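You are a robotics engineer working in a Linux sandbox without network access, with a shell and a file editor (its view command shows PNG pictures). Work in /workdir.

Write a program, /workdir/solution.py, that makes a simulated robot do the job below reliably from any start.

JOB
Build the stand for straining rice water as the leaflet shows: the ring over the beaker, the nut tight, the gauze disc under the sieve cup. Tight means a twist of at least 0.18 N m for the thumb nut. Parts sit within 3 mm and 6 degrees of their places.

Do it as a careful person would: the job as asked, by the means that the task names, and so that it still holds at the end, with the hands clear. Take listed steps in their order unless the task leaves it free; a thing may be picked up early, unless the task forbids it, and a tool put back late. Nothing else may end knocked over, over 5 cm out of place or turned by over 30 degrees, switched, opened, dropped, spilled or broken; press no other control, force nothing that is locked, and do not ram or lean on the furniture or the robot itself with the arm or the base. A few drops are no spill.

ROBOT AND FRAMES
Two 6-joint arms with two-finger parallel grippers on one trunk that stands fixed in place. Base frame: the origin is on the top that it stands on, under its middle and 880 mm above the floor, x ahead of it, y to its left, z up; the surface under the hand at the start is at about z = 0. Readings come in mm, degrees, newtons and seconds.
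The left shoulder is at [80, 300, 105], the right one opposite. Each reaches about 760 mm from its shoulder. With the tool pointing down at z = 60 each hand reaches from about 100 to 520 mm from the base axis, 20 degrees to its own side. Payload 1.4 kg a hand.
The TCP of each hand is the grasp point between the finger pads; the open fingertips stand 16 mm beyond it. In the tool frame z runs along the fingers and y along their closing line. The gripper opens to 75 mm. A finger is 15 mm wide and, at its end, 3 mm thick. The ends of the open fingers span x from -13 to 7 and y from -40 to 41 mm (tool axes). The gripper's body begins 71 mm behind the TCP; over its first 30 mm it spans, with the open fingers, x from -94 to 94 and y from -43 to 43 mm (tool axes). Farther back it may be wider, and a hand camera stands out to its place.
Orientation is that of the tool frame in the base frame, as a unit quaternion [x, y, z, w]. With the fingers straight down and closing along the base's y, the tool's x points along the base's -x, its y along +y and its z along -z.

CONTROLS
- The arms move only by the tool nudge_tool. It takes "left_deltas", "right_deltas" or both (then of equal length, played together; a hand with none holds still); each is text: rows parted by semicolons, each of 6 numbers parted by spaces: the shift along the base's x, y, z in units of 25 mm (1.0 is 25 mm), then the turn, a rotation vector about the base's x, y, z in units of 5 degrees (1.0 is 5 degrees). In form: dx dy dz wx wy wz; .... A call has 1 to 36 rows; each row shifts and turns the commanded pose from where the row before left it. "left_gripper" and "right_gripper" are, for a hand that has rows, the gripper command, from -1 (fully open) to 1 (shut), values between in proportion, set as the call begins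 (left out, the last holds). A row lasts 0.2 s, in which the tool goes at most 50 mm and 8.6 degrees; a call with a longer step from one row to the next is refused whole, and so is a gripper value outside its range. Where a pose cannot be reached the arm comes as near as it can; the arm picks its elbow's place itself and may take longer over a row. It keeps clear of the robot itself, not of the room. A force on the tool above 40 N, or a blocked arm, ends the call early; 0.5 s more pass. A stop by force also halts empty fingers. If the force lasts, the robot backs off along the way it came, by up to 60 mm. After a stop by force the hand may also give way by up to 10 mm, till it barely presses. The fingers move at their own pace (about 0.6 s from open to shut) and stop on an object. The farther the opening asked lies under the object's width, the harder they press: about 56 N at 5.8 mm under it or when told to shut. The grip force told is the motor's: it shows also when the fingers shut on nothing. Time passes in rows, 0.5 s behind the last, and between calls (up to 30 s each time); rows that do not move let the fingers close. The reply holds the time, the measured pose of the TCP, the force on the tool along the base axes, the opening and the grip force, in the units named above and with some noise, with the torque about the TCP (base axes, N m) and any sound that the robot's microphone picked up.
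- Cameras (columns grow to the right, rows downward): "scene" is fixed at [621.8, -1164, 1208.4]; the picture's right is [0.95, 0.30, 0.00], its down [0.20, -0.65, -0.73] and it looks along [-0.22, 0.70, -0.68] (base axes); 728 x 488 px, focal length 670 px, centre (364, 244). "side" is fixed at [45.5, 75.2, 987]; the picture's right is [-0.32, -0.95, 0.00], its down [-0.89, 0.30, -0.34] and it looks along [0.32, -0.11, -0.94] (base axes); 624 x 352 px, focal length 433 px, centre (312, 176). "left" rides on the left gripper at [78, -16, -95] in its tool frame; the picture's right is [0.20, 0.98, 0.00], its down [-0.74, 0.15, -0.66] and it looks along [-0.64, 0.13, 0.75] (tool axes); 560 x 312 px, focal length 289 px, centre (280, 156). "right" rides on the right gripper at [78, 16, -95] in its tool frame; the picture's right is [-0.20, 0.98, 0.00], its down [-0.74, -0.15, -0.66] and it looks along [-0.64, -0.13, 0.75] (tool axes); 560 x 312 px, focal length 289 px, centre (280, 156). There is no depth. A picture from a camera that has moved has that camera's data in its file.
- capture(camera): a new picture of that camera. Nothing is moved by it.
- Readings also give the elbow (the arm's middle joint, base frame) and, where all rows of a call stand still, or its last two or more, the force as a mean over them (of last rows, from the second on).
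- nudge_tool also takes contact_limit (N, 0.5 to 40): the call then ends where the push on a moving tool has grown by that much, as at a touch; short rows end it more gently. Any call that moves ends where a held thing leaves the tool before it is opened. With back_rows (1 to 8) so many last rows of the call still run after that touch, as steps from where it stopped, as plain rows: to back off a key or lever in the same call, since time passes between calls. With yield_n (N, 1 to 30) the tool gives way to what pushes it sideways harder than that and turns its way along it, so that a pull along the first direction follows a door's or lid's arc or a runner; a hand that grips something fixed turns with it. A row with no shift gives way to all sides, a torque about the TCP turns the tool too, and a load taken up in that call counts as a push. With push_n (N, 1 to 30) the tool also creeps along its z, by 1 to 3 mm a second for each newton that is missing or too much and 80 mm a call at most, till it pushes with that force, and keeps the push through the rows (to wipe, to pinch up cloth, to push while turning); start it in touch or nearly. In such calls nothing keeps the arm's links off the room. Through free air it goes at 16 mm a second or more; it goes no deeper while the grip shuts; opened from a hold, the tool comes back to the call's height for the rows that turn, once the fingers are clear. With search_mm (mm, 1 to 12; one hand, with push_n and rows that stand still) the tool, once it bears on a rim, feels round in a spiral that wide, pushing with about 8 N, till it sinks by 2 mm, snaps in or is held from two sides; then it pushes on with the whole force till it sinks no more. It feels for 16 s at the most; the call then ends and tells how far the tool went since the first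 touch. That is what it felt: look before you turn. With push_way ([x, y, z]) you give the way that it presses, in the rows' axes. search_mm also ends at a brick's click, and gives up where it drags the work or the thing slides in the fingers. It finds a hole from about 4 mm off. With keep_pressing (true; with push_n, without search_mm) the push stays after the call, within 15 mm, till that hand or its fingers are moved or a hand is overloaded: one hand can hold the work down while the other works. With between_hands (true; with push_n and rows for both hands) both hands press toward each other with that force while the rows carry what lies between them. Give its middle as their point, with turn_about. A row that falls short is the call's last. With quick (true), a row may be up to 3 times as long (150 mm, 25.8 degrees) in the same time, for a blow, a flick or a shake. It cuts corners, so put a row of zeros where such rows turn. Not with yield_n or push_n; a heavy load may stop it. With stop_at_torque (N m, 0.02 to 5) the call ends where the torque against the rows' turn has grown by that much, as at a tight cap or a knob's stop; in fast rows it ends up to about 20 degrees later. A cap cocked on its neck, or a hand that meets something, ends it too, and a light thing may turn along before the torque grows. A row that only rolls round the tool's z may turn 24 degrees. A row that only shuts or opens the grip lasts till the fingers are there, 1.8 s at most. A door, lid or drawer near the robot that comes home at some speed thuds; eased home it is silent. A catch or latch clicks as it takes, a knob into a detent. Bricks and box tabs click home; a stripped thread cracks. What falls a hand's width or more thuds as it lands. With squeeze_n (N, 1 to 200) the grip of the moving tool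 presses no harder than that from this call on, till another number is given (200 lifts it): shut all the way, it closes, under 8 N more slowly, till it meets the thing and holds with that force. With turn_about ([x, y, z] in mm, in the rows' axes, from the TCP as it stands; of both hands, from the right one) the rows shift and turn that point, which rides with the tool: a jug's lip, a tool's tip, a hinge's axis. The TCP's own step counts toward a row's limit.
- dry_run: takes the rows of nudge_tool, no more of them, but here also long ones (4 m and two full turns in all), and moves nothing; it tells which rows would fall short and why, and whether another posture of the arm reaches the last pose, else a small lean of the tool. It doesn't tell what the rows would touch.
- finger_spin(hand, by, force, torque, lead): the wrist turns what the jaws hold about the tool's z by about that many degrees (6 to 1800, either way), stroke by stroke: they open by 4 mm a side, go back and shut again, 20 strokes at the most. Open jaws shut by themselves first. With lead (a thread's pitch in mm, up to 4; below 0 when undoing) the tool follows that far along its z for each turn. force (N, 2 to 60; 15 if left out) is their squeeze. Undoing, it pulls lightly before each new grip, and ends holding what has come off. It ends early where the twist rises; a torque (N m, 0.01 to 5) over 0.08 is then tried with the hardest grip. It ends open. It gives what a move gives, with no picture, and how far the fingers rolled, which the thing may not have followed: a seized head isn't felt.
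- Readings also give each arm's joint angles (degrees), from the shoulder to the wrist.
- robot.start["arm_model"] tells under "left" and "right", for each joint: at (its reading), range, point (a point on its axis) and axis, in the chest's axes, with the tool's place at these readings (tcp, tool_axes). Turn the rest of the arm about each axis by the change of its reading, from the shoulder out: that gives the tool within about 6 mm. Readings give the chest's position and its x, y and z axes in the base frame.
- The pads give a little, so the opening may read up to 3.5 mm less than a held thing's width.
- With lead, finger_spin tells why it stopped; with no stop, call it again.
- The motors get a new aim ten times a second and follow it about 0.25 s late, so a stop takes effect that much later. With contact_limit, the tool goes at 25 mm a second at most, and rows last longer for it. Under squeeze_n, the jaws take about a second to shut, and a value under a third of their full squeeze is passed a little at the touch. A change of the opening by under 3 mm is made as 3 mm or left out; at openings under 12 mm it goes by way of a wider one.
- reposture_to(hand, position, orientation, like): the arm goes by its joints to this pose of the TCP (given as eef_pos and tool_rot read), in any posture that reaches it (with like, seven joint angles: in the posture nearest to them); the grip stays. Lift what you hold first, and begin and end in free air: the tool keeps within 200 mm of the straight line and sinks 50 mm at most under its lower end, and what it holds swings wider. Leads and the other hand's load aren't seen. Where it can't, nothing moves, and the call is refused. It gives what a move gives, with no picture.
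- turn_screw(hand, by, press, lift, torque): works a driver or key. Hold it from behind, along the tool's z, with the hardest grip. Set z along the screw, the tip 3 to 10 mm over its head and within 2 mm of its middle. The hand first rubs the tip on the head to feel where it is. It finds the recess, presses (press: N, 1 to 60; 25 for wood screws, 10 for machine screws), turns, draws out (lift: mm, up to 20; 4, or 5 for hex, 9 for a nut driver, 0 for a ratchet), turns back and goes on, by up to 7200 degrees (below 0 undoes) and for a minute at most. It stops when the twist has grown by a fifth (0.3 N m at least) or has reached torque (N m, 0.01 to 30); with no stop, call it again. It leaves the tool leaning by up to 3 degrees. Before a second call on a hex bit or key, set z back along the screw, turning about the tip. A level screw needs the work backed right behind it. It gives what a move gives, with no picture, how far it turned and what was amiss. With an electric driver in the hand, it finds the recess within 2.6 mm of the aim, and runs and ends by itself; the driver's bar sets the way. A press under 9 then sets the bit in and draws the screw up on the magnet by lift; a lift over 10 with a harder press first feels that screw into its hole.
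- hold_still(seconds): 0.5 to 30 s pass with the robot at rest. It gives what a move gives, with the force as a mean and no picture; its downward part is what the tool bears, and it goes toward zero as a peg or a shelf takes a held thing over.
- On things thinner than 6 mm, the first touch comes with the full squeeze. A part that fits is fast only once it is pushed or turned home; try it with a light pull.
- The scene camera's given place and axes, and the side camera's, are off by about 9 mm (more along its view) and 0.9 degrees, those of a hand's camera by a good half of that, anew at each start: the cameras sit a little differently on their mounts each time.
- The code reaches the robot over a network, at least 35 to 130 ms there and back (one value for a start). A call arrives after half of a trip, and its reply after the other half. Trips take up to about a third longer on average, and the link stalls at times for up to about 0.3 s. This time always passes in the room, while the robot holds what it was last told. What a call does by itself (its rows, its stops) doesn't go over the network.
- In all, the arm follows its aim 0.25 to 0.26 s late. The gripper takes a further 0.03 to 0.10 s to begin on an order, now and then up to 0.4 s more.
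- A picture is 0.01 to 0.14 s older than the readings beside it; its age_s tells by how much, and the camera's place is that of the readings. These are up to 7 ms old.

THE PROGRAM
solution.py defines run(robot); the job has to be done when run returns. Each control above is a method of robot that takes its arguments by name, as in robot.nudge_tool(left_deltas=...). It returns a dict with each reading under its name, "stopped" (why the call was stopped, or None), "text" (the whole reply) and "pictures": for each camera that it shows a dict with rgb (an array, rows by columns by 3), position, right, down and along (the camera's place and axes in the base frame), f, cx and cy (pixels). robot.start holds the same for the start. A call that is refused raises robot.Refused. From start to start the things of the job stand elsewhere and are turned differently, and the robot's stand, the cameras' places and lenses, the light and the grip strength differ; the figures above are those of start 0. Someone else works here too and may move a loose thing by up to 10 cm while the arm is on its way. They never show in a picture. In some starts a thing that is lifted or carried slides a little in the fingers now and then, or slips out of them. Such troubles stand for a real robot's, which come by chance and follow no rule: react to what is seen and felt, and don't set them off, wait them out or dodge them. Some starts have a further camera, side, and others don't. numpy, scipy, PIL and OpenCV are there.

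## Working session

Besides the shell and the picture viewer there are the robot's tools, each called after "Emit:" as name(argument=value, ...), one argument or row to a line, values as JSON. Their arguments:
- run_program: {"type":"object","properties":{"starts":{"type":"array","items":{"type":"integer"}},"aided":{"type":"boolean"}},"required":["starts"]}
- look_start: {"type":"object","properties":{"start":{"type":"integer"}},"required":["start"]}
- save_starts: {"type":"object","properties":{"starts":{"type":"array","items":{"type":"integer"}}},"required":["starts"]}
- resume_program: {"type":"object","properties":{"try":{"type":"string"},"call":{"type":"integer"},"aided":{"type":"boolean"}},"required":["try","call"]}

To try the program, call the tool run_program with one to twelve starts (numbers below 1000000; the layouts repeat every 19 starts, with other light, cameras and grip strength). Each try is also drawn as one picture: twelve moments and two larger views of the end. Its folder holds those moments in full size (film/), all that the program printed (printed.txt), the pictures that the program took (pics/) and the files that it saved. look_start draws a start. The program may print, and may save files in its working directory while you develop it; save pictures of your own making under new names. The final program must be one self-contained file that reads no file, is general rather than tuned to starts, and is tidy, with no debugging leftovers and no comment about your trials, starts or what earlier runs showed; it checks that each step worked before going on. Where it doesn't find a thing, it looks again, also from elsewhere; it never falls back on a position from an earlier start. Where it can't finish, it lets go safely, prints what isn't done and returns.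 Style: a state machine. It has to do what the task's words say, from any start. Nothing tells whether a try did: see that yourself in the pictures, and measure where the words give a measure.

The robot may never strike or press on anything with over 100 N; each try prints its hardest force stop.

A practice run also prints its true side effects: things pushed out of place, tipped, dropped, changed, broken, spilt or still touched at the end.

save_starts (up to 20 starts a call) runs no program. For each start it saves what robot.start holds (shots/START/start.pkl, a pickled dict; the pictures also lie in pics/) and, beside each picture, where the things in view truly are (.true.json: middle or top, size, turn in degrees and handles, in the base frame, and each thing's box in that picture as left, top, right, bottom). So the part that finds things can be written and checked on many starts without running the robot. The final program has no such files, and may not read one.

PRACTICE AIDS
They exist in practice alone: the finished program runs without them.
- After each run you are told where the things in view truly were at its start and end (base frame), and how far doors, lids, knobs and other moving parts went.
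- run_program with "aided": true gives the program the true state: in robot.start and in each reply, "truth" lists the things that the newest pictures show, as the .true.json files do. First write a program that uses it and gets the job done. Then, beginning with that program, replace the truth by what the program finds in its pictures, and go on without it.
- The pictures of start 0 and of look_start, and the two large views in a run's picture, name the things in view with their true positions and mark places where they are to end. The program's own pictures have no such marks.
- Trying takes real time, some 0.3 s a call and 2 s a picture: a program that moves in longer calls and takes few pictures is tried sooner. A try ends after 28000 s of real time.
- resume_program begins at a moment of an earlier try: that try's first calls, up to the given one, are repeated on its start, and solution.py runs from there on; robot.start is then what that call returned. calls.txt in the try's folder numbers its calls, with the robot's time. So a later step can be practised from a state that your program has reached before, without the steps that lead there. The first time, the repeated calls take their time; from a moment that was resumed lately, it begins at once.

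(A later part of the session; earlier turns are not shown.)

Emit:
run_program(
  starts=[6],
  aided=true,
)

```text
start 6: the program ran to its end; ended at 23 s after 29 calls; force stops 0; side effects: none; picture: runs/003_start6/film.png
truly, at the start (base frame, mm): square post middle [503.0, 35.0, 91.0], turned -90.0 degrees; measuring beaker middle [260.0, 138.0, 55.0], turned 158.0 degrees; ring arm middle [285.0, -5.0, 30.0], turned -90.0 degrees; filter cone middle [490.0, 150.0, 60.0], turned -90.0 degrees; gauze disc middle [386.0, 133.0, 21.0], turned -54.0 degrees; sieve cup middle [415.0, -157.0, 29.0], turned 0.0 degrees; sieve lid middle [285.0, -157.0, 28.0], turned -90.0 degrees; thumb nut middle [524.0, -59.0, 20.0], turned -45.0 degrees; saucepan middle [353.0, -321.0, 42.0], turned -175.0 degrees; kitchen scale middle [290.0, 315.0, 9.0], turned -88.0 degrees; kitchen scale tare button middle [206.0, 257.0, 19.0], slid to -0.0 (shut 0.0, open 2.0); plastic jar middle [455.0, 488.0, 309.0], turned -90.0 degrees; steel bowl middle [325.0, -565.0, 26.0], turned -90.0 degrees; stand foot middle [405.0, -5.0, 40.0], turned -90.0 degrees; strainer parts board middle [385.0, -5.0, 35.0], turned -90.0 degrees; strainer leaflet middle [664.0, 85.0, 133.0], turned -92.0 degrees
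truly, at the end (base frame, mm): square post middle [503.0, 35.0, 91.0], turned -90.0 degrees; measuring beaker middle [260.0, 138.0, 55.0], turned 158.0 degrees; ring arm middle [285.0, -5.0, 30.0], turned -90.0 degrees; filter cone middle [490.0, 150.0, 60.0], turned -90.0 degrees; gauze disc middle [386.0, 133.0, 21.0], turned -54.0 degrees; sieve cup middle [415.0, -157.0, 29.0], turned 0.0 degrees; sieve lid middle [285.0, -157.0, 28.0], turned -90.0 degrees; thumb nut middle [524.0, -59.0, 20.0], turned -45.0 degrees; kitchen scale middle [290.0, 315.0, 9.0], turned -88.0 degrees; stand foot middle [405.0, -5.0, 40.0], turned -90.0 degrees; kitchen scale tare button middle [206.0, 257.0, 19.0], slid to -0.0 (shut 0.0, open 2.0); strainer parts board middle [385.0, -5.0, 35.0], turned -90.0 degrees; plastic jar middle [455.0, 488.0, 309.0], turned -90.0 degrees; strainer leaflet middle [664.0, 85.0, 133.0], turned -92.0 degrees; jar lid middle [455.0, 488.0, 372.0], turned -90.0 degrees; saucepan middle [353.0, -321.0, 42.0], turned -175.0 degrees
truly, parts that move: kitchen scale tare button slides from 0 (shut) to 2 (open) mm: -0 at the start, -0 to -0 on the way, -0 at the end

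left_grip_force: 0.0
left_joint angles: [7.5, 1.2, 0.0, 75.3, 76.9, 92.8, 5.8]
left_elbow: [85.0, 296.8, 368.9]
right_eef_pos: [400.9, -293.7, 121.8]
right_tool_rot: [-0.007, 1.0, 0.008, -0.001]
right_force: [-0.6, 0.2, 0.3]
right_wrist_torque: [0.0, -0.02, -0.02]
right_gripper_width: 75.2
right_grip_force: 0.1
right_joint angles: [0.6, 25.6, 0.0, 73.9, 80.7, 89.1, -0.2]
right_elbow: [193.9, -297.9, 343.1]
left joints allow a turn about the tool's z of: [130.0, -110.0]
chest position: [-0.0, -0.1, 105.0]
chest axes: [[1.0, 0.0, 0.0], [0.0, 1.0, 0.0], [0.0, 0.0, 1.0]]
['stopped', 'text', 't', 'left_eef_pos', 'left_tool_rot', 'left_force', 'left_wrist_torque', 'left_gripper_width', 'left_grip_force', 'left_joint angles', 'left_elbow', 'right_eef_pos', 'right_tool_rot', 'right_force', 'right_wrist_torque', 'right_gripper_width', 'right_grip_force', 'right_joint angles', 'right_elbow', "left joints allow a turn about the tool's z of", 'chest position', 'chest axes', 'truth', 'pictures']
taken
['stopped', 'text', 'taken', 'truth', 'pictures']
left cmd [480. 120. 270.] got [478.1, 125.8, 273.3] dR [-0.7 -0.7 -0.8] None [] 3.9 [1.4, -1.1, 1.5]
left cmd [520. 120. 230.] got [488.4, 123.9, 261.9] dR [-0.5 -5.3 -0.4] None [] 5.0 [-1.8, 0.7, -1.2]
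left cmd [520.   0. 250.] got [488.3, 122.2, 261.7] dR [-0.5 -5.2 -0.6] None [] 5.9 [-2.5, 1.1, -0.7]
left cmd [500. -60. 250.] got [467.7, 78.2, 258.6] dR [-1.2 -4.4  3.2] None [] 7.1 [-1.7, 0.8, -1.1]
left cmd [400.   0. 260.] got [370.0, 131.4, 258.5] dR [-0.7 -2.8  3. ] None [] 8.5 [1.4, -2.3, 2.9]
left cmd [350.  60. 150.] got [322.6, 190.1, 154.1] dR [-0.9 -4.3  2.6] None [] 10.2 [0.8, 0.0, 1.1]
left cmd [250.  60. 150.] got [228.1, 192.4, 154.1] dR [-1.8 -4.4  0.3] None [] 11.6 [2.7, -0.3, 1.3]
left cmd [250. 200. 150.] got [227.2, 333.0, 153.5] dR [-0.5 -5.   3.7] None [] 13.2 [1.4, -0.6, 1.2]
left cmd [360. 200. 160.] got [320.6, 333.0, 160.9] dR [-0.7 -2.6  1.8] None [] 14.7 [-2.0, -0.6, -1.3]
right cmd [ 400. -290.  180.] got [397.5, -291.4, 179.1] dR [0.6 1.8 0.5] None [] 15.9 [2.6, -1.5, 1.8]
right cmd [ 400. -160.  150.] got [402.1, -159.3, 151.1] dR [ 0.7 -1.5 -1.5] None [] 17.6 [-2.5, -1.2, -1.6]
right cmd [ 250. -160.  150.] got [249.2, -161.2, 151.0] dR [-0.2  1.2  0.7] None [] 19.3 [2.4, 0.4, 0.9]
right cmd [440. -90. 150.] got [436.7, -89.3, 153.0] dR [-0.  -1.  -1.3] None [] 21.4 [-3.9, -1.5, -2.4]
right cmd [440. -40. 200.] got [443.3, -43.2, 207.3] dR [ 0.3 -2.5  0.4] None [] 22.6 [-2.8, -2.1, -2.7]
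```

```bash
cd /workdir; ls runs/003_start6 runs/003_start6/pics; head -8 runs/003_start6/printed.txt; cat runs/003_start6/calls.txt | cut -c1-260 | head -14; cat > dev/mont.py <<'E'
import sys
from PIL import Image, ImageDraw
def mont(files,out,cols=3,scale=1,labels=None):
    ims=[Image.open(f).convert('RGB') if isinstance(f,str) else Image.fromarray(f) for f in files]
    w=int(max(i.size[0] for i in ims)*scale); h=int(max(i.size[1] for i in ims)*scale)
    rows=(len(ims)+cols-1)//cols
    M=Image.new('RGB',(w*cols,h*rows))
    for i,im in enumerate(ims):
        if scale!=1: im=im.resize((int(im.size[0]*scale),int(im.size[1]*scale)),Image.BICUBIC)
        lab=labels[i] if labels else (files[i].split('/')[-1] if isinstance(files[i],str) else str(i))
        ImageDraw.Draw(im).text((3,3),lab,fill=(255,255,0))
        M.paste(im,(w*(i%cols),h*(i//cols)))
    M.save(out)
if __name__=='__main__':
    mont(sys.argv[4:],sys.argv[1],int(sys.argv[2]),float(sys.argv[3]))
E
python3 dev/mont.py v/a.png 3 1 $(ls runs/003_start6/pics/*.png | grep -v 000_)
```

```text
runs/003_start6:
calls.txt
film
film.png
log.pkl
pics
printed.txt
solution.py

runs/003_start6/pics:
000_left.json
000_left.png
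000_right.json
000_right.png
000_scene.json
000_scene.png
000_side.json
000_side.png
002_left.json
002_left.png
004_left.json
004_left.png
007_left.json
007_left.png
009_left.json
009_left.png
011_left.json
011_left.png
013_left.json
013_left.png
016_left.json
016_left.png
018_left.json
018_left.png
020_left.json
020_left.png
022_left.json
022_left.png
026_right.json
026_right.png
028_right.json
028_right.png
031_right.json
031_right.png
033_right.json
033_right.png
left cmd [380. 260. 260.] got [376.1, 262.2, 250.3] dR [-0.   3.2 -1.2] None [] 1.8 [-0.4, 0.5, -0.2]
t: 1.8
left_eef_pos: [376.1, 262.2, 250.3]
left_tool_rot: [0.01, 0.973, -0.003, 0.232]
left_force: [-0.4, 0.5, -0.2]
left_wrist_torque: [0.0, 0.0, -0.01]
left_gripper_width: 75.2
left_grip_force: 0.0
1 1.8 s nudge_tool
2 1.8 s capture
3 3.9 s nudge_tool
4 4.0 s capture
5 5.0 s nudge_tool
6 5.1 s capture
7 5.9 s nudge_tool
8 5.9 s capture
9 7.1 s nudge_tool
10 7.2 s capture
11 8.5 s nudge_tool
12 8.6 s capture
13 10.2 s nudge_tool
14 10.2 s capture
```

View /workdir/v/a.png

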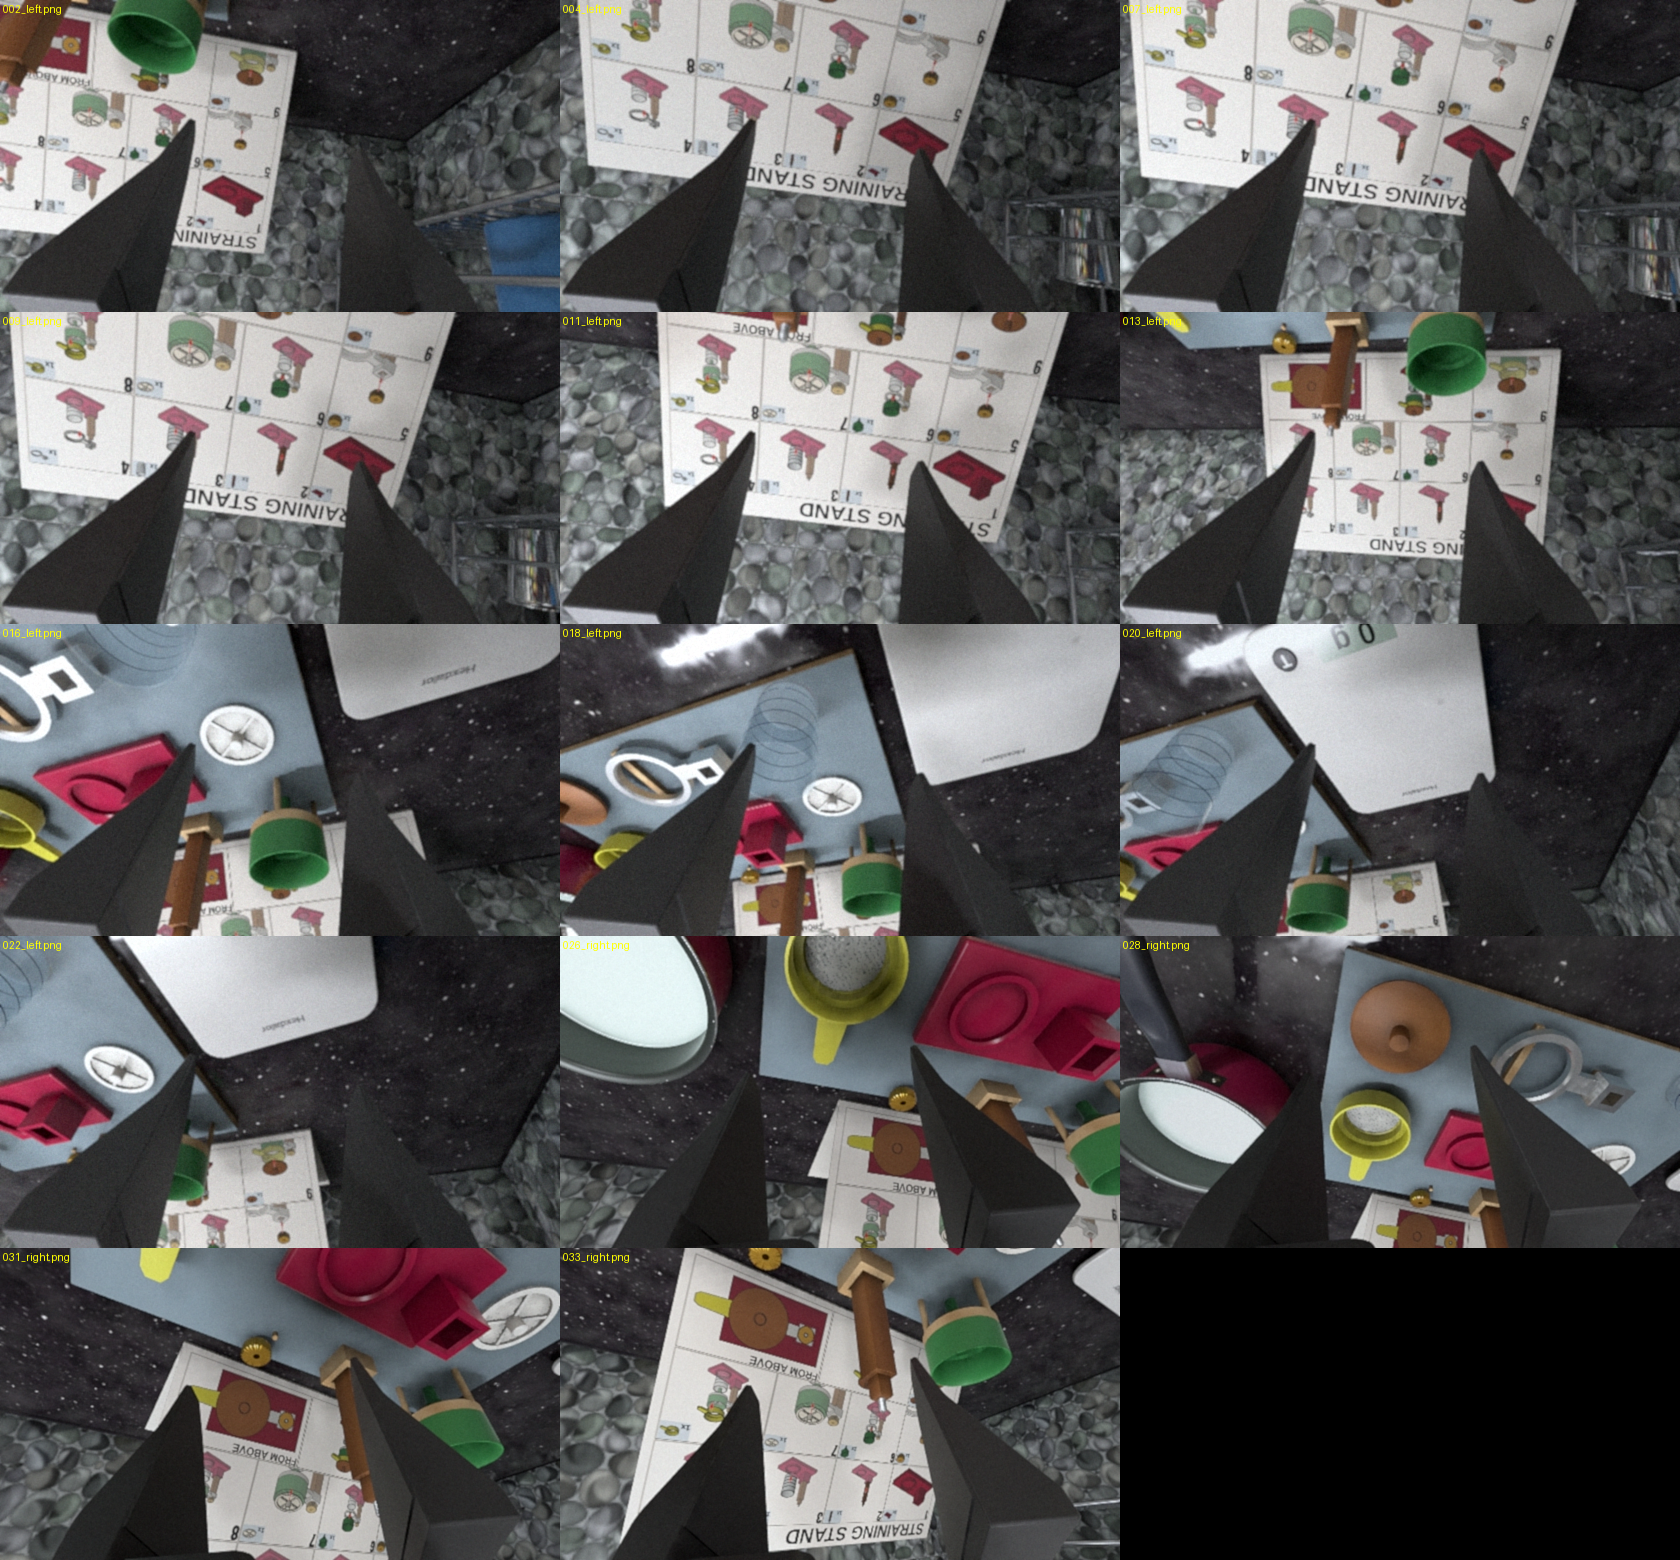

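```bash
cd /workdir; cat > dev/base.py <<'E'
import numpy as np, pickle
from scipy.spatial.transform import Rotation as Rot
class Kin:
    def __init__(s, m, chest=(0,0,105.)):
        s.at=np.array(m['at']); s.rng=np.array(m['range']); s.pt=np.array(m['point'])+chest; s.ax=np.array(m['axis'])
        s.tcp=np.array(m['tcp'])+chest; s.R=np.array(m['tool_axes']).T
        s.idx=[0,1,3,4,5,6]
    def fk(s,q):
        R=np.eye(3); t=np.zeros(3); axes=[];pts=[]
        for i in s.idx:
            a=s.ax[i]/np.linalg.norm(s.ax[i])
            axes.append(R@a); pts.append(R@s.pt[i]+t)
            Ri=Rot.from_rotvec(a*np.radians(q[i]-s.at[i])).as_matrix()
            t=t+R@(s.pt[i]-Ri@s.pt[i]); R=R@Ri
        return R@s.tcp+t, R@s.R, np.array(axes), np.array(pts)
    def ik(s,p,Rt,q0=None):
        q=np.array(s.at if q0 is None else q0,float)
        for it in range(100):
            x,R,ax,pt=s.fk(q)
            e=np.r_[p-x,200*Rot.from_matrix(Rt@R.T).as_rotvec()]
            if np.linalg.norm(e)<0.05: break
            J=np.c_[np.cross(ax,x-pt),200*ax].T
            d=np.linalg.solve(J.T@J+25*np.eye(6),J.T@e)
            d*=min(1,0.3/np.abs(d).max())
            q[s.idx]+=np.degrees(d)
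        return q,np.linalg.norm(e)
    def ok(s,p,R,m=2):
        q,e=s.ik(np.array(p,float),R)
        i=s.idx
        return e<1 and np.all(q[i]>=s.rng[i,0]+m) and np.all(q[i]<=s.rng[i,1]-m) and q[3]<150
DOWN=np.diag([-1.,1,-1])
def tool(yaw=0,pitch=0,roll=0):
    return Rot.from_euler('z',yaw,degrees=True).as_matrix()@Rot.from_euler('y',-pitch,degrees=True).as_matrix()@Rot.from_euler('x',roll,degrees=True).as_matrix()@DOWN
def viewpose(h,P,yaw,pitch,dist,roll=0):
    R=tool(yaw,pitch,roll); sg=1 if h=='left' else -1
    a=R@np.array([-.64,.13*sg,.75])
    return np.array(P)-a*dist,R
class Drv:
    def __init__(s,robot):
        s.r=robot; s.log=[]; s.last=robot.start
        s.kin={h:Kin(robot.start['arm_model'][h]) for h in('left','right')}
        s.cmd={h:(np.array(robot.start[h+'_eef_pos']),Rot.from_quat(robot.start[h+'_tool_rot']).as_matrix()) for h in('left','right')}
    def note(s,h,r,tag=''):
        p,R=s.cmd[h]; s.last=r
        print(tag,h,'cmd',np.round(p,1),'d',np.round(r[h+'_eef_pos']-p,1),'dR',np.round(Rot.from_matrix(Rot.from_quat(r[h+'_tool_rot']).as_matrix()@R.T).as_rotvec(degrees=True),1),r['stopped'],r['t'],'F',r[h+'_force'],'w',r[h+'_gripper_width'])
        s.log.append(dict({k:v for k,v in r.items() if k!='pictures'},cmd=dict(s.cmd),tag=tag))
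    def go(s,h,p,R,step=30,tag='',**kw):
        p=np.array(p,float); p0,R0=s.cmd[h]
        if not s.kin[h].ok(p,R): print('unreachable',p); return None
        w=Rot.from_matrix(R@R0.T).as_rotvec(degrees=True); d=p-p0
        n=int(max(1,np.ceil(np.linalg.norm(d)/step),np.ceil(np.linalg.norm(w)/7)))
        rows=';'.join([' '.join('%.4f'%v for v in np.r_[d/n/25,w/n/5])]*n)
        r=s.r.nudge_tool(**{h+'_deltas':rows},**kw); s.cmd[h]=(p,R); s.note(h,r,tag)
        return r
    def rep(s,h,p,R):
        p=np.array(p,float)
        if not s.kin[h].ok(p,R): print('unreachable',p); return None
        try: r=s.r.reposture_to(hand=h,position=list(map(float,p)),orientation=list(map(float,Rot.from_matrix(R).as_quat())))
        except s.r.Refused as e: print('refused',e); return None
        s.cmd[h]=(p,R); s.note(h,r,'rep'); return r
    def cap(s,c):
        r=s.r.capture(camera=c)
        s.log.append(dict(pic=r['pictures'][c],cam=c,truth=r.get('truth'),state={k:v for k,v in s.last.items() if k not in('pictures','arm_model')}))
        return r['pictures'][c]
    def save(s): pickle.dump(s.log,open('log.pkl','wb'))
E
cat > dev/plan1.py <<'E'
VIEWS={'left':[ # target, yaw, pitch, beyond tcp
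 ((260,140,60),-40,-20,110),((260,140,60),-60,10,110),((260,140,60),10,10,110),
 ((385,135,20),-30,-20,110),((385,135,20),-60,15,110),
 ((490,150,70),-20,0,110),((490,150,70),-20,35,100),((490,150,70),-60,20,110),
 ((503,35,150),-35,25,70),((503,35,100),-45,15,130),
 ((405,30,40),-40,-10,110),((405,10,40),-40,20,120),((405,-5,30),-80,5,140),
 ((285,20,30),-50,-20,80),((285,0,30),-60,15,100),((285,0,30),-20,15,120)],
 'right':[((285,-157,30),30,-20,90),((285,-157,30),30,25,90),((400,-157,30),20,-15,100),((400,-157,30),60,20,110),((400,-157,30),0,25,110),
 ((285,-5,30),50,-15,100),((285,-5,30),90,15,130),((405,-20,30),40,-10,110),((405,0,30),20,25,130),((524,-59,20),30,5,90),((524,-59,20),30,25,70),((503,35,150),35,30,70),((503,35,40),35,15,130)]}
E
cat > dev/t1.py <<'E'
import sys; sys.path.insert(0,'dev')
from base import *; from plan1 import *
d=pickle.load(open('shots/6/start.pkl','rb'))
for h in VIEWS:
    k=Kin(d['arm_model'][h])
    for P,y,p,dd in VIEWS[h]:
        x,R=viewpose(h,P,y,p,dd); c=x+R@[78,0,-95]
        print(h,P,np.round(x),np.round(c),k.ok(x,R),np.round(k.ik(x,R)[0]))
E
python3 dev/t1.py
```

```text
left (260, 140, 60) [222. 153. 162.] [190. 180. 278.] False [42. 15.  0. 86. 99. 89.  1.]
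left (260, 140, 60) [206. 205. 129.] [159. 286. 209.] True [ 35. -21.   0. 120.  72.  86. -25.]
left (260, 140, 60) [180. 111. 129.] [ 88.  95. 209.] True [ 54. -11.   0. 112.  74.  99.  64.]
left (385, 135, 20) [345. 142. 122.] [310. 162. 238.] False [ 29.  43.   0.  53. 104.  90.  -1.]
left (385, 135, 20) [328. 205.  81.] [278. 292. 153.] True [ 19.   0.   0. 113.  55.  80. -40.]
left (490, 150, 70) [419. 161. 152.] [346. 187. 248.] False [21. 41.  0. 43. 97. 90.  1.]
left (490, 150, 70) [396. 170.  95.] [285. 211. 128.] True [ 21.  -2.   0. 118.  29.  91.   1.]
left (490, 150, 70) [430. 225. 123.] [378. 316. 186.] True [ 10.  17.   0.  84.  65.  75. -49.]
left (503, 35, 150) [446.  64. 179.] [356. 127. 232.] True [31. 30.  0. 55. 70. 88. -3.]
left (503, 35, 100) [416.  98. 173.] [346. 168. 244.] True [ 30.  30.   0.  54.  81.  86. -15.]
left (405, 30, 40) [354.  54. 133.] [307.  93. 241.] False [ 40.  60.   0.  14. 116.  90.  -0.]
left (405, 10, 40) [316.  64.  98.] [235. 132. 161.] True [ 43.   8.   0. 102.  50.  91.   3.]
left (405, -5, 30) [370.  89. 127.] [355. 173. 215.] True [ 37.  27.   0.  70.  79.  87. -43.]
left (285, 20, 30) [259.  34. 104.] [233.  66. 220.] False [ 52.  44.   0.  55. 101.  89.   2.]
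left (285, 0, 30) [233.  64.  86.] [183. 150. 157.] True [ 54.   1.   0. 112.  52.  88.  -6.]
left (285, 0, 30) [188.  19.  97.] [ 94.  53. 169.] True [ 66.   5.   0. 104.  60. 101.  45.]
right (285, -157, 30) [ 252. -162.  113.] [ 217. -183.  229.] False [34. 20.  0. 91. 89. 89.  4.]
right (285, -157, 30) [ 209. -187.   67.] [ 113. -243.  120.] True [ 38. -33.   0. 142.  46.  94.   8.]
right (400, -157, 30) [ 356. -159.  119.] [ 308. -177.  231.] False [24. 38.  0. 60. 97. 89.  4.]
right (400, -157, 30) [ 340. -232.   83.] [ 288. -323.  146.] True [ 11.  -2.   0. 115.  53.  75. -47.]
right (400, -157, 30) [ 301. -143.   75.] [ 190. -143.  128.] True [ 37.  -6.   0. 122.  43. 105.  34.]
right (285, -5, 30) [248. -29. 119.] [215. -68. 231.] False [54. 38.  0. 59. 97. 89.  4.]
right (285, -5, 30) [ 268. -111.  103.] [ 268. -211.  174.] True [ 42.  -1.   0. 109.  61.  79. -47.]
right (405, -20, 30) [354. -44. 123.] [307. -83. 231.] False [ 41.  61.   0.  16. 114.  90.   1.]
right (405, 0, 30) [290. -24.  83.] [185. -62. 136.] True [ 53.   8.   0. 106.  45. 103.  30.]
right (524, -59, 20) [463. -80.  82.] [ 389. -123.  170.] False [29. 57.  0. 29. 89. 90. -1.]
right (524, -59, 20) [465. -83.  49.] [ 369. -138.  102.] True [28. 30.  0. 85. 40. 89. -2.]
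right (503, 35, 150) [444.   5. 173.] [350. -61. 216.] True [39. 35.  0. 50. 65. 92.  3.]
right (503, 35, 40) [407. -12. 113.] [325. -69. 184.] True [40. 38.  0. 56. 71. 91.  5.]
```

```bash
cd /workdir; cat dev/base.py dev/plan1.py > solution.py; cat >> solution.py <<'E'
def run(robot):
    D=Drv(robot)
    for h in ('left','right'):
        home=D.cmd[h]
        D.go(h,home[0]+[-60,0,80],tool(0,20))
        for P,y,p,dd in VIEWS[h]:
            for k in range(20):
                x,R=viewpose(h,P,y,p+2*k,dd)
                if x[2]<105: x[2]=105
                if D.kin[h].ok(x,R,4): break
            p0,R0=D.cmd[h]
            def hi(q,yaw):
                for pp in range(10,50,4):
                    if D.kin[h].ok([q[0]-10,q[1],205],tool(yaw,pp),4): return [q[0]-10,q[1],205],tool(yaw,pp)
            y0=np.degrees(np.arctan2(-R0[0,1],R0[1,1]))
            if np.linalg.norm(x-p0)>60:
                D.go(h,*hi(p0,y0)); D.go(h,*hi(x,y))
            D.go(h,x,R); D.cap(h)
        p0,R0=D.cmd[h]; D.go(h,*hi(p0,y))
        D.go(h,home[0]+[-60,0,80],tool(0,20))
    D.rep('right',[340,-290,200],tool(0,20))
    D.rep('right',[345,-290,200],tool(0,20))
    D.rep('right',[345,-250,200],tool(0,20))
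    D.save()
E
```

```text
(no output)
```

Emit:
run_program(
  starts=[25],
  aided=true,
)

```text
start 25: the program crashed; ended at 8 s after 8 calls; force stops 0; side effects: none; picture: runs/004_start25/film.png
truly, at the start (base frame, mm): square post middle [503.0, 35.0, 91.0], turned -90.0 degrees; measuring beaker middle [260.0, 138.0, 55.0], turned 158.0 degrees; ring arm middle [285.0, -5.0, 30.0], turned -90.0 degrees; filter cone middle [490.0, 150.0, 60.0], turned -90.0 degrees; gauze disc middle [386.0, 133.0, 21.0], turned -54.0 degrees; sieve cup middle [415.0, -157.0, 29.0], turned 0.0 degrees; sieve lid middle [285.0, -157.0, 28.0], turned -90.0 degrees; thumb nut middle [524.0, -59.0, 20.0], turned -45.0 degrees; saucepan middle [353.0, -321.0, 42.0], turned -175.0 degrees; kitchen scale middle [290.0, 315.0, 9.0], turned -88.0 degrees; kitchen scale tare button middle [206.0, 257.0, 19.0], slid to -0.0 (shut 0.0, open 2.0); plastic jar middle [455.0, 488.0, 309.0], turned -90.0 degrees; steel bowl middle [325.0, -565.0, 26.0], turned -90.0 degrees; stand foot middle [405.0, -5.0, 40.0], turned -90.0 degrees; strainer parts board middle [385.0, -5.0, 35.0], turned -90.0 degrees; strainer leaflet middle [664.0, 85.0, 133.0], turned -92.0 degrees
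truly, at the end (base frame, mm): square post middle [503.0, 35.0, 91.0], turned -90.0 degrees; measuring beaker middle [260.0, 138.0, 55.0], turned 158.0 degrees; ring arm middle [285.0, -5.0, 30.0], turned -90.0 degrees; filter cone middle [490.0, 150.0, 60.0], turned -90.0 degrees; gauze disc middle [386.0, 133.0, 21.0], turned -54.0 degrees; sieve cup middle [415.0, -157.0, 29.0], turned 0.0 degrees; sieve lid middle [285.0, -157.0, 28.0], turned -90.0 degrees; thumb nut middle [524.0, -59.0, 20.0], turned -45.0 degrees; saucepan middle [353.0, -321.0, 42.0], turned -175.0 degrees; kitchen scale middle [290.0, 315.0, 9.0], turned -88.0 degrees; steel bowl middle [325.0, -565.0, 26.0], turned -90.0 degrees; stand foot middle [405.0, -5.0, 40.0], turned -90.0 degrees; strainer parts board middle [385.0, -5.0, 35.0], turned -90.0 degrees; funnel middle [615.0, -550.0, 41.0], turned -50.0 degrees; steel tumbler middle [485.0, -635.0, 48.0], turned -90.0 degrees; plastic jar middle [455.0, 488.0, 309.0], turned -90.0 degrees
truly, parts that move: kitchen scale tare button slides from 0 (shut) to 2 (open) mm: -0 at the start, -0 to -0 on the way, -0 at the end
 left cmd [339.2 292.1 194.9] d [-2.4 -1.   0. ] dR [-0.7  1.  -0.5] None 1.4 F [1.6, 0.2, 2.1] w 75.0
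 left cmd [329.2 292.1 205. ] d [ 5.3 -0.7 -1.4] dR [-0.6 -2.3 -0.4] None 2.2 F [-2.3, 0.0, -1.6] w 75.0
 left cmd [191.4 170.5 205. ] d [ 6.6 -8.8  2.2] dR [-1.2 -0.2 -0.8] None 4.2 F [1.1, -0.5, 1.9] w 75.0
 left cmd [201.4 170.5 147.2] d [ 4.7 -6.5  2.3] dR [-0.9 -2.6  0.5] None 5.6 F [0.2, -1.5, -0.2] w 75.0
 left cmd [205.8 205.3 129. ] d [-4.8  2.3  4.3] dR [1.6 0.7 2.4] None 7.1 F [0.9, -1.2, 1.1] w 75.0
 left cmd [195.8 205.3 205. ] d [ 3.  -0.4 -5.2] dR [ 0.5 -0.7  1.1] None 8.4 F [-0.5, -0.1, -1.2] w 75.0
Traceback (most recent call last):
  File "solution.py", line 91, in run
    D.go(h,*hi(p0,y0)); D.go(h,*hi(x,y))
                        ~~~~^^^^^^^^^^^^
TypeError: Value after * must be an iterable, not NoneType
```

```bash
cd /workdir; python3 - <<'E'
s=open('solution.py').read()
s=s.replace("for pp in range(10,50,4):\n                    if D.kin[h].ok([q[0]-10,q[1],205],tool(yaw,pp),4): return [q[0]-10,q[1],205],tool(yaw,pp)",
"for yy in (yaw,yaw/2,(-40 if h=='left' else 40)):\n                  for pp in range(10,50,4):\n                    if D.kin[h].ok([q[0]-10,q[1],205],tool(yy,pp),4): return [q[0]-10,q[1],205],tool(yy,pp)")
open('solution.py','w').write(s)
E
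cat > dev/fake.py <<'E'
import pickle,numpy as np,runpy
class F:
    class Refused(Exception): pass
    start=pickle.load(open('shots/6/start.pkl','rb'))
    def __getattr__(s,n): return lambda **k: s.start
runpy.run_path('solution.py')['run'](F())
E
python3 dev/fake.py | grep -v ' cmd '; rm -f log.pkl
```

```text
(no output)
```

Emit:
run_program(
  starts=[25],
  aided=true,
)

```text
start 25: the program ran to its end; ended at 123 s after 109 calls; force stops 0; side effects: none; picture: runs/005_start25/film.png
truly, at the start (base frame, mm): square post middle [503.0, 35.0, 91.0], turned -90.0 degrees; measuring beaker middle [260.0, 138.0, 55.0], turned 158.0 degrees; ring arm middle [285.0, -5.0, 30.0], turned -90.0 degrees; filter cone middle [490.0, 150.0, 60.0], turned -90.0 degrees; gauze disc middle [386.0, 133.0, 21.0], turned -54.0 degrees; sieve cup middle [415.0, -157.0, 29.0], turned 0.0 degrees; sieve lid middle [285.0, -157.0, 28.0], turned -90.0 degrees; thumb nut middle [524.0, -59.0, 20.0], turned -45.0 degrees; saucepan middle [353.0, -321.0, 42.0], turned -175.0 degrees; kitchen scale middle [290.0, 315.0, 9.0], turned -88.0 degrees; kitchen scale tare button middle [206.0, 257.0, 19.0], slid to -0.0 (shut 0.0, open 2.0); plastic jar middle [455.0, 488.0, 309.0], turned -90.0 degrees; steel bowl middle [325.0, -565.0, 26.0], turned -90.0 degrees; stand foot middle [405.0, -5.0, 40.0], turned -90.0 degrees; strainer parts board middle [385.0, -5.0, 35.0], turned -90.0 degrees; strainer leaflet middle [664.0, 85.0, 133.0], turned -92.0 degrees
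truly, at the end (base frame, mm): square post middle [503.0, 35.0, 91.0], turned -90.0 degrees; measuring beaker middle [260.0, 138.0, 55.0], turned 158.0 degrees; ring arm middle [285.0, -5.0, 30.0], turned -90.0 degrees; filter cone middle [490.0, 150.0, 60.0], turned -90.0 degrees; gauze disc middle [386.0, 133.0, 21.0], turned -54.0 degrees; sieve cup middle [415.0, -157.0, 29.0], turned 0.0 degrees; sieve lid middle [285.0, -157.0, 28.0], turned -90.0 degrees; thumb nut middle [524.0, -59.0, 20.0], turned -45.0 degrees; saucepan middle [353.0, -321.0, 42.0], turned -175.0 degrees; kitchen scale middle [290.0, 315.0, 9.0], turned -88.0 degrees; kitchen scale tare button middle [206.0, 257.0, 19.0], slid to -0.0 (shut 0.0, open 2.0); plastic jar middle [455.0, 488.0, 309.0], turned -90.0 degrees; stand foot middle [405.0, -5.0, 40.0], turned -90.0 degrees; strainer parts board middle [385.0, -5.0, 35.0], turned -90.0 degrees; steel bowl middle [325.0, -565.0, 26.0], turned -90.0 degrees; strainer leaflet middle [664.0, 85.0, 133.0], turned -92.0 degrees
truly, parts that move: kitchen scale tare button slides from 0 (shut) to 2 (open) mm: -0 at the start, -0 to -0 on the way, -0 at the end
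 -0.4, -1.4] w 75.0
 right cmd [ 258.1 -110.6  205. ] d [ 7.1  6.9 -0.1] dR [ 0.1 -0.9 -1.9] None 91.1 F [1.4, 2.1, 1.9] w 75.0
 right cmd [ 268.1 -110.6  105. ] d [-9.6 -2.   5.3] dR [-0.3  1.9 -0.4] None 92.5 F [0.4, 1.0, 1.1] w 75.0
 right cmd [ 258.1 -110.6  205. ] d [ 7.8  7.  -0.8] dR [ 0.6 -1.9 -0.2] None 94.0 F [-1.0, -1.0, -1.2] w 75.0
 right cmd [331.9 -54.3 205. ] d [-7.1 -3.5  0. ] dR [-0.2  0.8  2.8] None 96.2 F [-2.5, -1.7, -2.1] w 75.0
 right cmd [341.9 -54.3 112.5] d [-0.6  3.4  0. ] dR [ 1.1 -0.7  0.4] None 97.7 F [-2.9, -2.3, -1.0] w 75.0
 right cmd [331.9 -54.3 205. ] d [-0.5 -2.7 -4.6] dR [-0.9  1.6  0.7] None 99.3 F [2.5, 1.8, 2.2] w 75.0
 right cmd [279.6 -24.  205. ] d [ 3.7  6.2 -5. ] dR [0.  0.3 1.5] None 100.7 F [1.2, 2.0, 2.0] w 75.0
 right cmd [289.6 -24.  105. ] d [-1.5 -2.5 -4.4] dR [-1.3  2.2 -0.3] None 102.3 F [2.2, 2.6, 0.4] w 75.0
 right cmd [279.6 -24.  205. ] d [9.1 5.1 5.4] dR [ 2.1 -3.1  0.2] None 103.8 F [-1.4, -1.5, -1.9] w 75.0
 right cmd [449.7 -82.6 205. ] d [-10.1  -4.1   2.4] dR [-1.2  0.7 -2.2] None 105.7 F [-3.1, -0.5, -3.3] w 75.0
 right cmd [459.7 -82.6 105. ] d [0.5 2.4 2.8] dR [ 0.6 -1.9 -0.6] None 107.1 F [-4.9, -2.8, -3.1] w 75.0
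 right cmd [465.1 -82.5 105. ] d [-11.6  -4.9  -8.6] dR [-2.   3.3 -0.8] None 108.4 F [3.1, 3.5, 0.6] w 75.0
 right cmd [455.1 -82.5 205. ] d [ 7.4  1.  15.7] dR [ 1.8 -3.9 -0.8] None 109.9 F [-3.8, -2.3, -1.9] w 75.0
 right cmd [434.5   5.1 205. ] d [-3.7 -3.5  6.2] dR [0.5 0.2 1.1] None 111.4 F [-2.2, -1.8, -2.0] w 75.0
 right cmd [444.5   5.1 173.1] d [ -7.4  -3.  -18.2] dR [-2.2  3.3  0.6] None 112.4 F [3.6, 3.5, 1.0] w 75.0
 right cmd [434.5   5.1 205. ] d [ 6.5  3.3 12.6] dR [ 2.5 -2.7  0.9] None 113.6 F [-2.6, -2.2, -1.6] w 75.0
 right cmd [396.8 -11.7 205. ] d [ 8.7  6.  -9.6] dR [0.2 0.3 0.7] None 114.7 F [3.9, 3.4, 1.7] w 75.0
 right cmd [406.8 -11.7 112.6] d [-3.8 -1.5 11.8] dR [-0.1 -0.5  0.2] None 116.1 F [0.3, 0.9, 1.4] w 75.0
 right cmd [396.8 -11.7 205. ] d [  6.7   2.5 -12.1] dR [-0.5  1.   0.4] None 117.9 F [3.9, 2.8, 1.1] w 75.0
 right cmd [ 340.8 -293.7  201.9] d [ 8.3 -1.3 -3.4] dR [-0.6 -0.2 -1.3] None 120.5 F [1.0, 0.3, 2.4] w 75.0
rep right cmd [ 340. -290.  200.] d [ 7.2 -2.8 -0.2] dR [-0.5 -0.4 -0.6] None 121.3 F [1.5, 0.0, 1.0] w 75.0
rep right cmd [ 345. -290.  200.] d [ 2.3 -2.7 -0.5] dR [-0.5 -0.4 -0.6] None 122.1 F [0.9, 0.8, 1.1] w 75.0
rep right cmd [ 345. -250.  200.] d [-1.1  0.4 -0.6] dR [ 0.6 -0.4  1.7] None 123.0 F [-0.8, -0.5, -1.1] w 75.0
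```

```bash
cd /workdir; cat > dev/t2.py <<'E'
import sys; sys.path.insert(0,'dev')
from base import *
np.set_printoptions(precision=1,suppress=True,linewidth=200)
L=pickle.load(open(sys.argv[1]+'/log.pkl','rb'))
d=pickle.load(open('shots/25/start.pkl','rb'))
for h in ('left','right'):
    k=Kin(d['arm_model'][h]); prev=None; n=0
    E=[]
    for e in L:
        if 'pic' in e: continue
        p,R=e['cmd'][h]; qc,_=k.ik(p,R); q=np.array(e[h+'_joint angles'])
        x,Rm,_,_=k.fk(q)
        if prev is not None and np.abs(qc-prev).max()>0.01:
            n+=1
            if n<22: print('move',(qc-prev)[k.idx],'err',(q-qc)[k.idx],'fk',x-e[h+'_eef_pos'],e[h+'_force'])
        prev=qc
E
python3 dev/t2.py runs/005_start25
python3 - <<'E'
import sys; sys.path.insert(0,'/workdir/dev')
from mont import *; import pickle, numpy as np
L=[e for e in pickle.load(open('/workdir/runs/005_start25/log.pkl','rb')) if 'pic' in e]
ims=[np.ascontiguousarray(e['pic']['rgb'][::-1,::-1]) for e in L]
mont(ims[:16],'/workdir/v/a.png',3,1); mont(ims[16:],'/workdir/v/b.png',3,1,labels=[str(i) for i in range(16,40)])
E
```

```text
move [-0.1  4.1 -7.   8.8 -0.2  0. ] err [-0.2 -1.1  1.7 -2.9 -0.6 -0.4] fk [ 0.1 -0.1 -0.4] [-2.3, 0.0, -1.6]
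move [ 43.2 -21.1  16.8   0.4   1.1   3. ] err [-0.1  1.4 -1.1 -1.3 -1.1 -1. ] fk [-0.1 -0.1 -0.3] [1.1, -0.5, 2.0]
move [-2.9 18.1  1.2  2.6 -1.6 -2.7] err [ 1.  -0.9 -0.4 -1.5  1.   1.5] fk [0.2 0.1 0.1] [-0.1, -1.3, -0.1]
move [ -6.9 -17.1  15.5 -11.5  -4.1 -26.6] err [ 1.   0.7 -1.4  2.2  1.3  3. ] fk [-0.1 -0.   0. ] [1.0, -1.4, 1.0]
move [ -3.7  -7.2 -13.1   9.9  -6.1  -2.2] err [ 0.7 -0.2  1.5 -1.8  1.5  1.4] fk [ 0.1 -0.1 -0.2] [-0.4, -0.2, -1.2]
move [ 28.2  16.8 -11.2   0.6  15.   45.9] err [-0.8 -0.4  1.6 -2.  -1.4 -3.2] fk [0.2 0.1 0.3] [-0.5, 0.7, -1.9]
move [-5.3  1.2 16.4 -8.8  4.4 44.9] err [ 0.4 -0.8 -0.8  1.5 -0.8 -2.3] fk [-0.1  0.2 -0.4] [0.1, -0.5, 0.9]
move [  5.3  -1.2 -16.4   8.8  -4.4 -44.9] err [-0.7  0.2  0.9 -1.2  1.1  2. ] fk [ 0.1 -0.1  0.3] [0.0, 1.2, -1.3]
move [-29.6  16.6 -15.5  -1.9  -4.6 -19. ] err [ 0.5 -0.9  1.8  0.6  1.2  1.5] fk [-0.1  0.1 -0.3] [-1.7, 0.5, -2.0]
move [-0.8 19.8 -0.8  3.   0.1 -0.8] err [ 0.5 -0.4  0.9 -1.2  0.9  1.1] fk [ 0.1  0.3 -0. ] [-3.1, 1.9, -2.1]
move [ -9.8 -25.3  29.4 -23.6  -9.8 -38.8] err [ 0.4  1.1 -1.1  2.   1.6  2.6] fk [0.3 0.2 0.4] [1.0, -1.0, 1.6]
move [ -0.5  -1.5 -21.4  20.6  -2.   -0.1] err [ 0.7  0.9  1.  -2.4  1.1  1.1] fk [-0.3  0.3 -0. ] [-1.0, -1.4, -1.0]
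move [  3.   19.6 -22.1  -1.7  12.3  41.5] err [-0.4 -0.8  1.1 -0.8 -1.  -2.1] fk [-0.1 -0.1 -0.4] [-2.8, 0.5, -2.3]
move [-0.7 11.6 -2.7  3.1 -0.5 -0.6] err [ 0.2 -1.3  1.3 -1.2 -0.   0. ] fk [ 0.  -0.2 -0.2] [-3.0, 1.9, -1.6]
move [  0.2 -31.5  53.1 -50.6   0.6  -0.1] err [ 0.2  1.6 -0.9  3.5 -0.7  0.2] fk [-0.5 -0.1 -0.2] [1.5, -0.2, 0.7]
move [  0.4  20.  -51.   52.   -0.3   0.5] err [-0.2 -1.1  0.9 -4.4 -0.1 -0.4] fk [-0.1  0.2  0.1] [-2.4, 1.5, -1.1]
move [-12.4   0.    0.3  -0.7 -17.3 -50.3] err [ 0.6 -0.4  1.  -1.   1.8  3. ] fk [ 0.3  0.  -0.2] [-1.3, -0.6, -0.9]
move [  0.5  -0.3  19.2 -17.6   1.6   0.1] err [ 0.3 -0.1 -0.9  1.2 -0.3  1.1] fk [ 0.  -0.3  0.2] [0.4, -0.6, 0.8]
move [ -0.5   0.3 -19.2  17.6  -1.6  -0.1] err [ 0.6 -0.4  0.1 -2.6  1.1  1.2] fk [ 0.3 -0.  -0.3] [-2.5, -0.3, -1.4]
move [ 22.7  11.6 -15.1  -8.1  15.5  45.9] err [-0.6 -0.7  0.   0.9 -1.6 -2.5] fk [0.3 0.2 0.5] [-3.1, 2.2, -2.2]
move [-0.7  0.8  4.9 -4.7 -0.2 -0.7] err [-0.  -0.5 -2.2  2.5 -0.5 -0.5] fk [-0.1 -0.2  0.4] [-0.2, -0.2, 1.1]
move [  0.7 -30.2  17.3  -7.3   1.4   1.5] err [-0.4  1.  -1.7  2.  -0.9 -1.1] fk [ 0.1  0.3 -0.3] [0.9, 0.1, 2.5]
move [-0.   3.7 -5.   7.2 -0.1  0. ] err [-0.3 -0.4  0.6 -2.3 -0.6 -0.7] fk [-0.1 -0.  -0.1] [-2.6, -0.2, -2.0]
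move [ 35.9 -10.7   9.4   1.4   1.4   5.7] err [-0.9  1.2 -1.3 -1.3 -1.3 -1.5] fk [ 0.1  0.  -0.2] [2.1, 0.2, 1.5]
move [-3.  24.2  2.5  1.2 -2.8 -2.9] err [ 0.4 -0.7  0.1 -1.4  0.8  1. ] fk [-0.3 -0.3  0. ] [-1.4, -1.0, -0.7]
move [  4.2 -46.2  35.5 -28.    4.6   3.5] err [-0.5  0.6 -1.1  2.5 -1.  -0.8] fk [-0.   0.  -0.2] [1.0, 0.0, 1.3]
move [  1.1  10.2 -29.8  26.6  -0.6   1.4] err [ 0.2 -0.4  1.  -1.7 -0.3 -0.2] fk [-0.3 -0.   0. ] [-0.9, -0.7, -3.1]
move [-13.1  30.4 -26.   -0.5  -1.4  -2.8] err [ 0.8 -1.5  2.2 -1.4  0.5  0.5] fk [ 0.  -0.1  0.3] [-1.9, -0.9, -1.7]
move [-1.7 19.  -0.7  2.7 -2.1 -1.6] err [ 0.9 -1.5  1.8 -1.7  0.8  1.1] fk [-0.2  0.1 -0. ] [-2.6, -1.1, -0.3]
move [  1.7 -19.    0.7  -2.7   2.1   1.6] err [-0.2  0.9  0.2  1.1 -0.8 -0.1] fk [0.  0.  0.5] [0.9, -0.5, -0.6]
move [-13.6  -7.7   8.1   1.  -14.7 -52. ] err [ 0.5  1.5 -1.4 -0.9  1.4  3.1] fk [-0.2 -0.3 -0.2] [1.7, 1.7, 2.6]
move [ -1.4  -1.7  24.9 -24.3  -1.8  -1. ] err [ 1.1  1.  -1.5  3.1  1.3  1.6] fk [0.3 0.2 0.3] [2.0, 0.7, 1.2]
move [  1.4   1.7 -24.9  24.3   1.8   1. ] err [-0.1 -0.5  1.4 -2.9 -0.4  0.6] fk [ 0.2 -0.4 -0. ] [-0.7, -0.9, -1.7]
move [21.2  2.3 -2.4  0.9 20.9 78.9] err [-0.2 -0.9  1.3 -1.8 -1.1 -2.4] fk [-0.2  0.1  0.3] [-1.4, -1.8, -1.4]
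move [  2.8  -9.1  33.  -32.7   6.9   0.9] err [-0.2  1.3 -0.8  3.4 -0.9 -0.6] fk [-0.   0.3 -0. ] [2.1, 0.3, 0.8]
move [ -2.8   9.1 -33.   32.7  -6.9  -0.9] err [ 0.6 -1.4  1.5 -3.6  1.2  0.2] fk [ 0.2 -0.1 -0.1] [-1.2, -0.9, -2.0]
move [ 23.1   6.   -6.4  -1.8  -6.1 -26.3] err [-0.5 -0.9  1.5  0.   0.8  1.7] fk [-0.1  0.2  0.2] [-1.3, -1.7, -2.7]
move [-2.3 16.2  2.9 -0.2 -2.1 -2.1] err [ 0.3 -0.8 -0.8  0.3  0.8  0.9] fk [-0.   0.2  0.3] [-0.8, 0.4, -0.6]
move [  2.3 -16.2  -2.9   0.2   2.1   2.1] err [-0.3  1.5  0.5  0.  -0.6 -0.6] fk [-0.2  0.1 -0.6] [-0.3, -0.4, -1.4]
move [-14.7  -9.3   9.8   1.1 -14.9 -53.1] err [ 0.4  1.4 -1.2 -1.2  1.   2.2] fk [ 0.1  0.1 -0.2] [1.4, 2.1, 1.9]
move [ -0.    0.8  22.1 -20.8   2.2  -0.5] err [ 0.4 -0.5 -0.8  2.7 -1.   1. ] fk [-0.2 -0.1  0.2] [0.4, 1.0, 1.1]
move [  0.   -0.8 -22.1  20.8  -2.2   0.5] err [ 0.4  0.4 -0.  -2.3  0.9  0.5] fk [ 0.1 -0.1  0.1] [-1.0, -1.0, -1.2]
```

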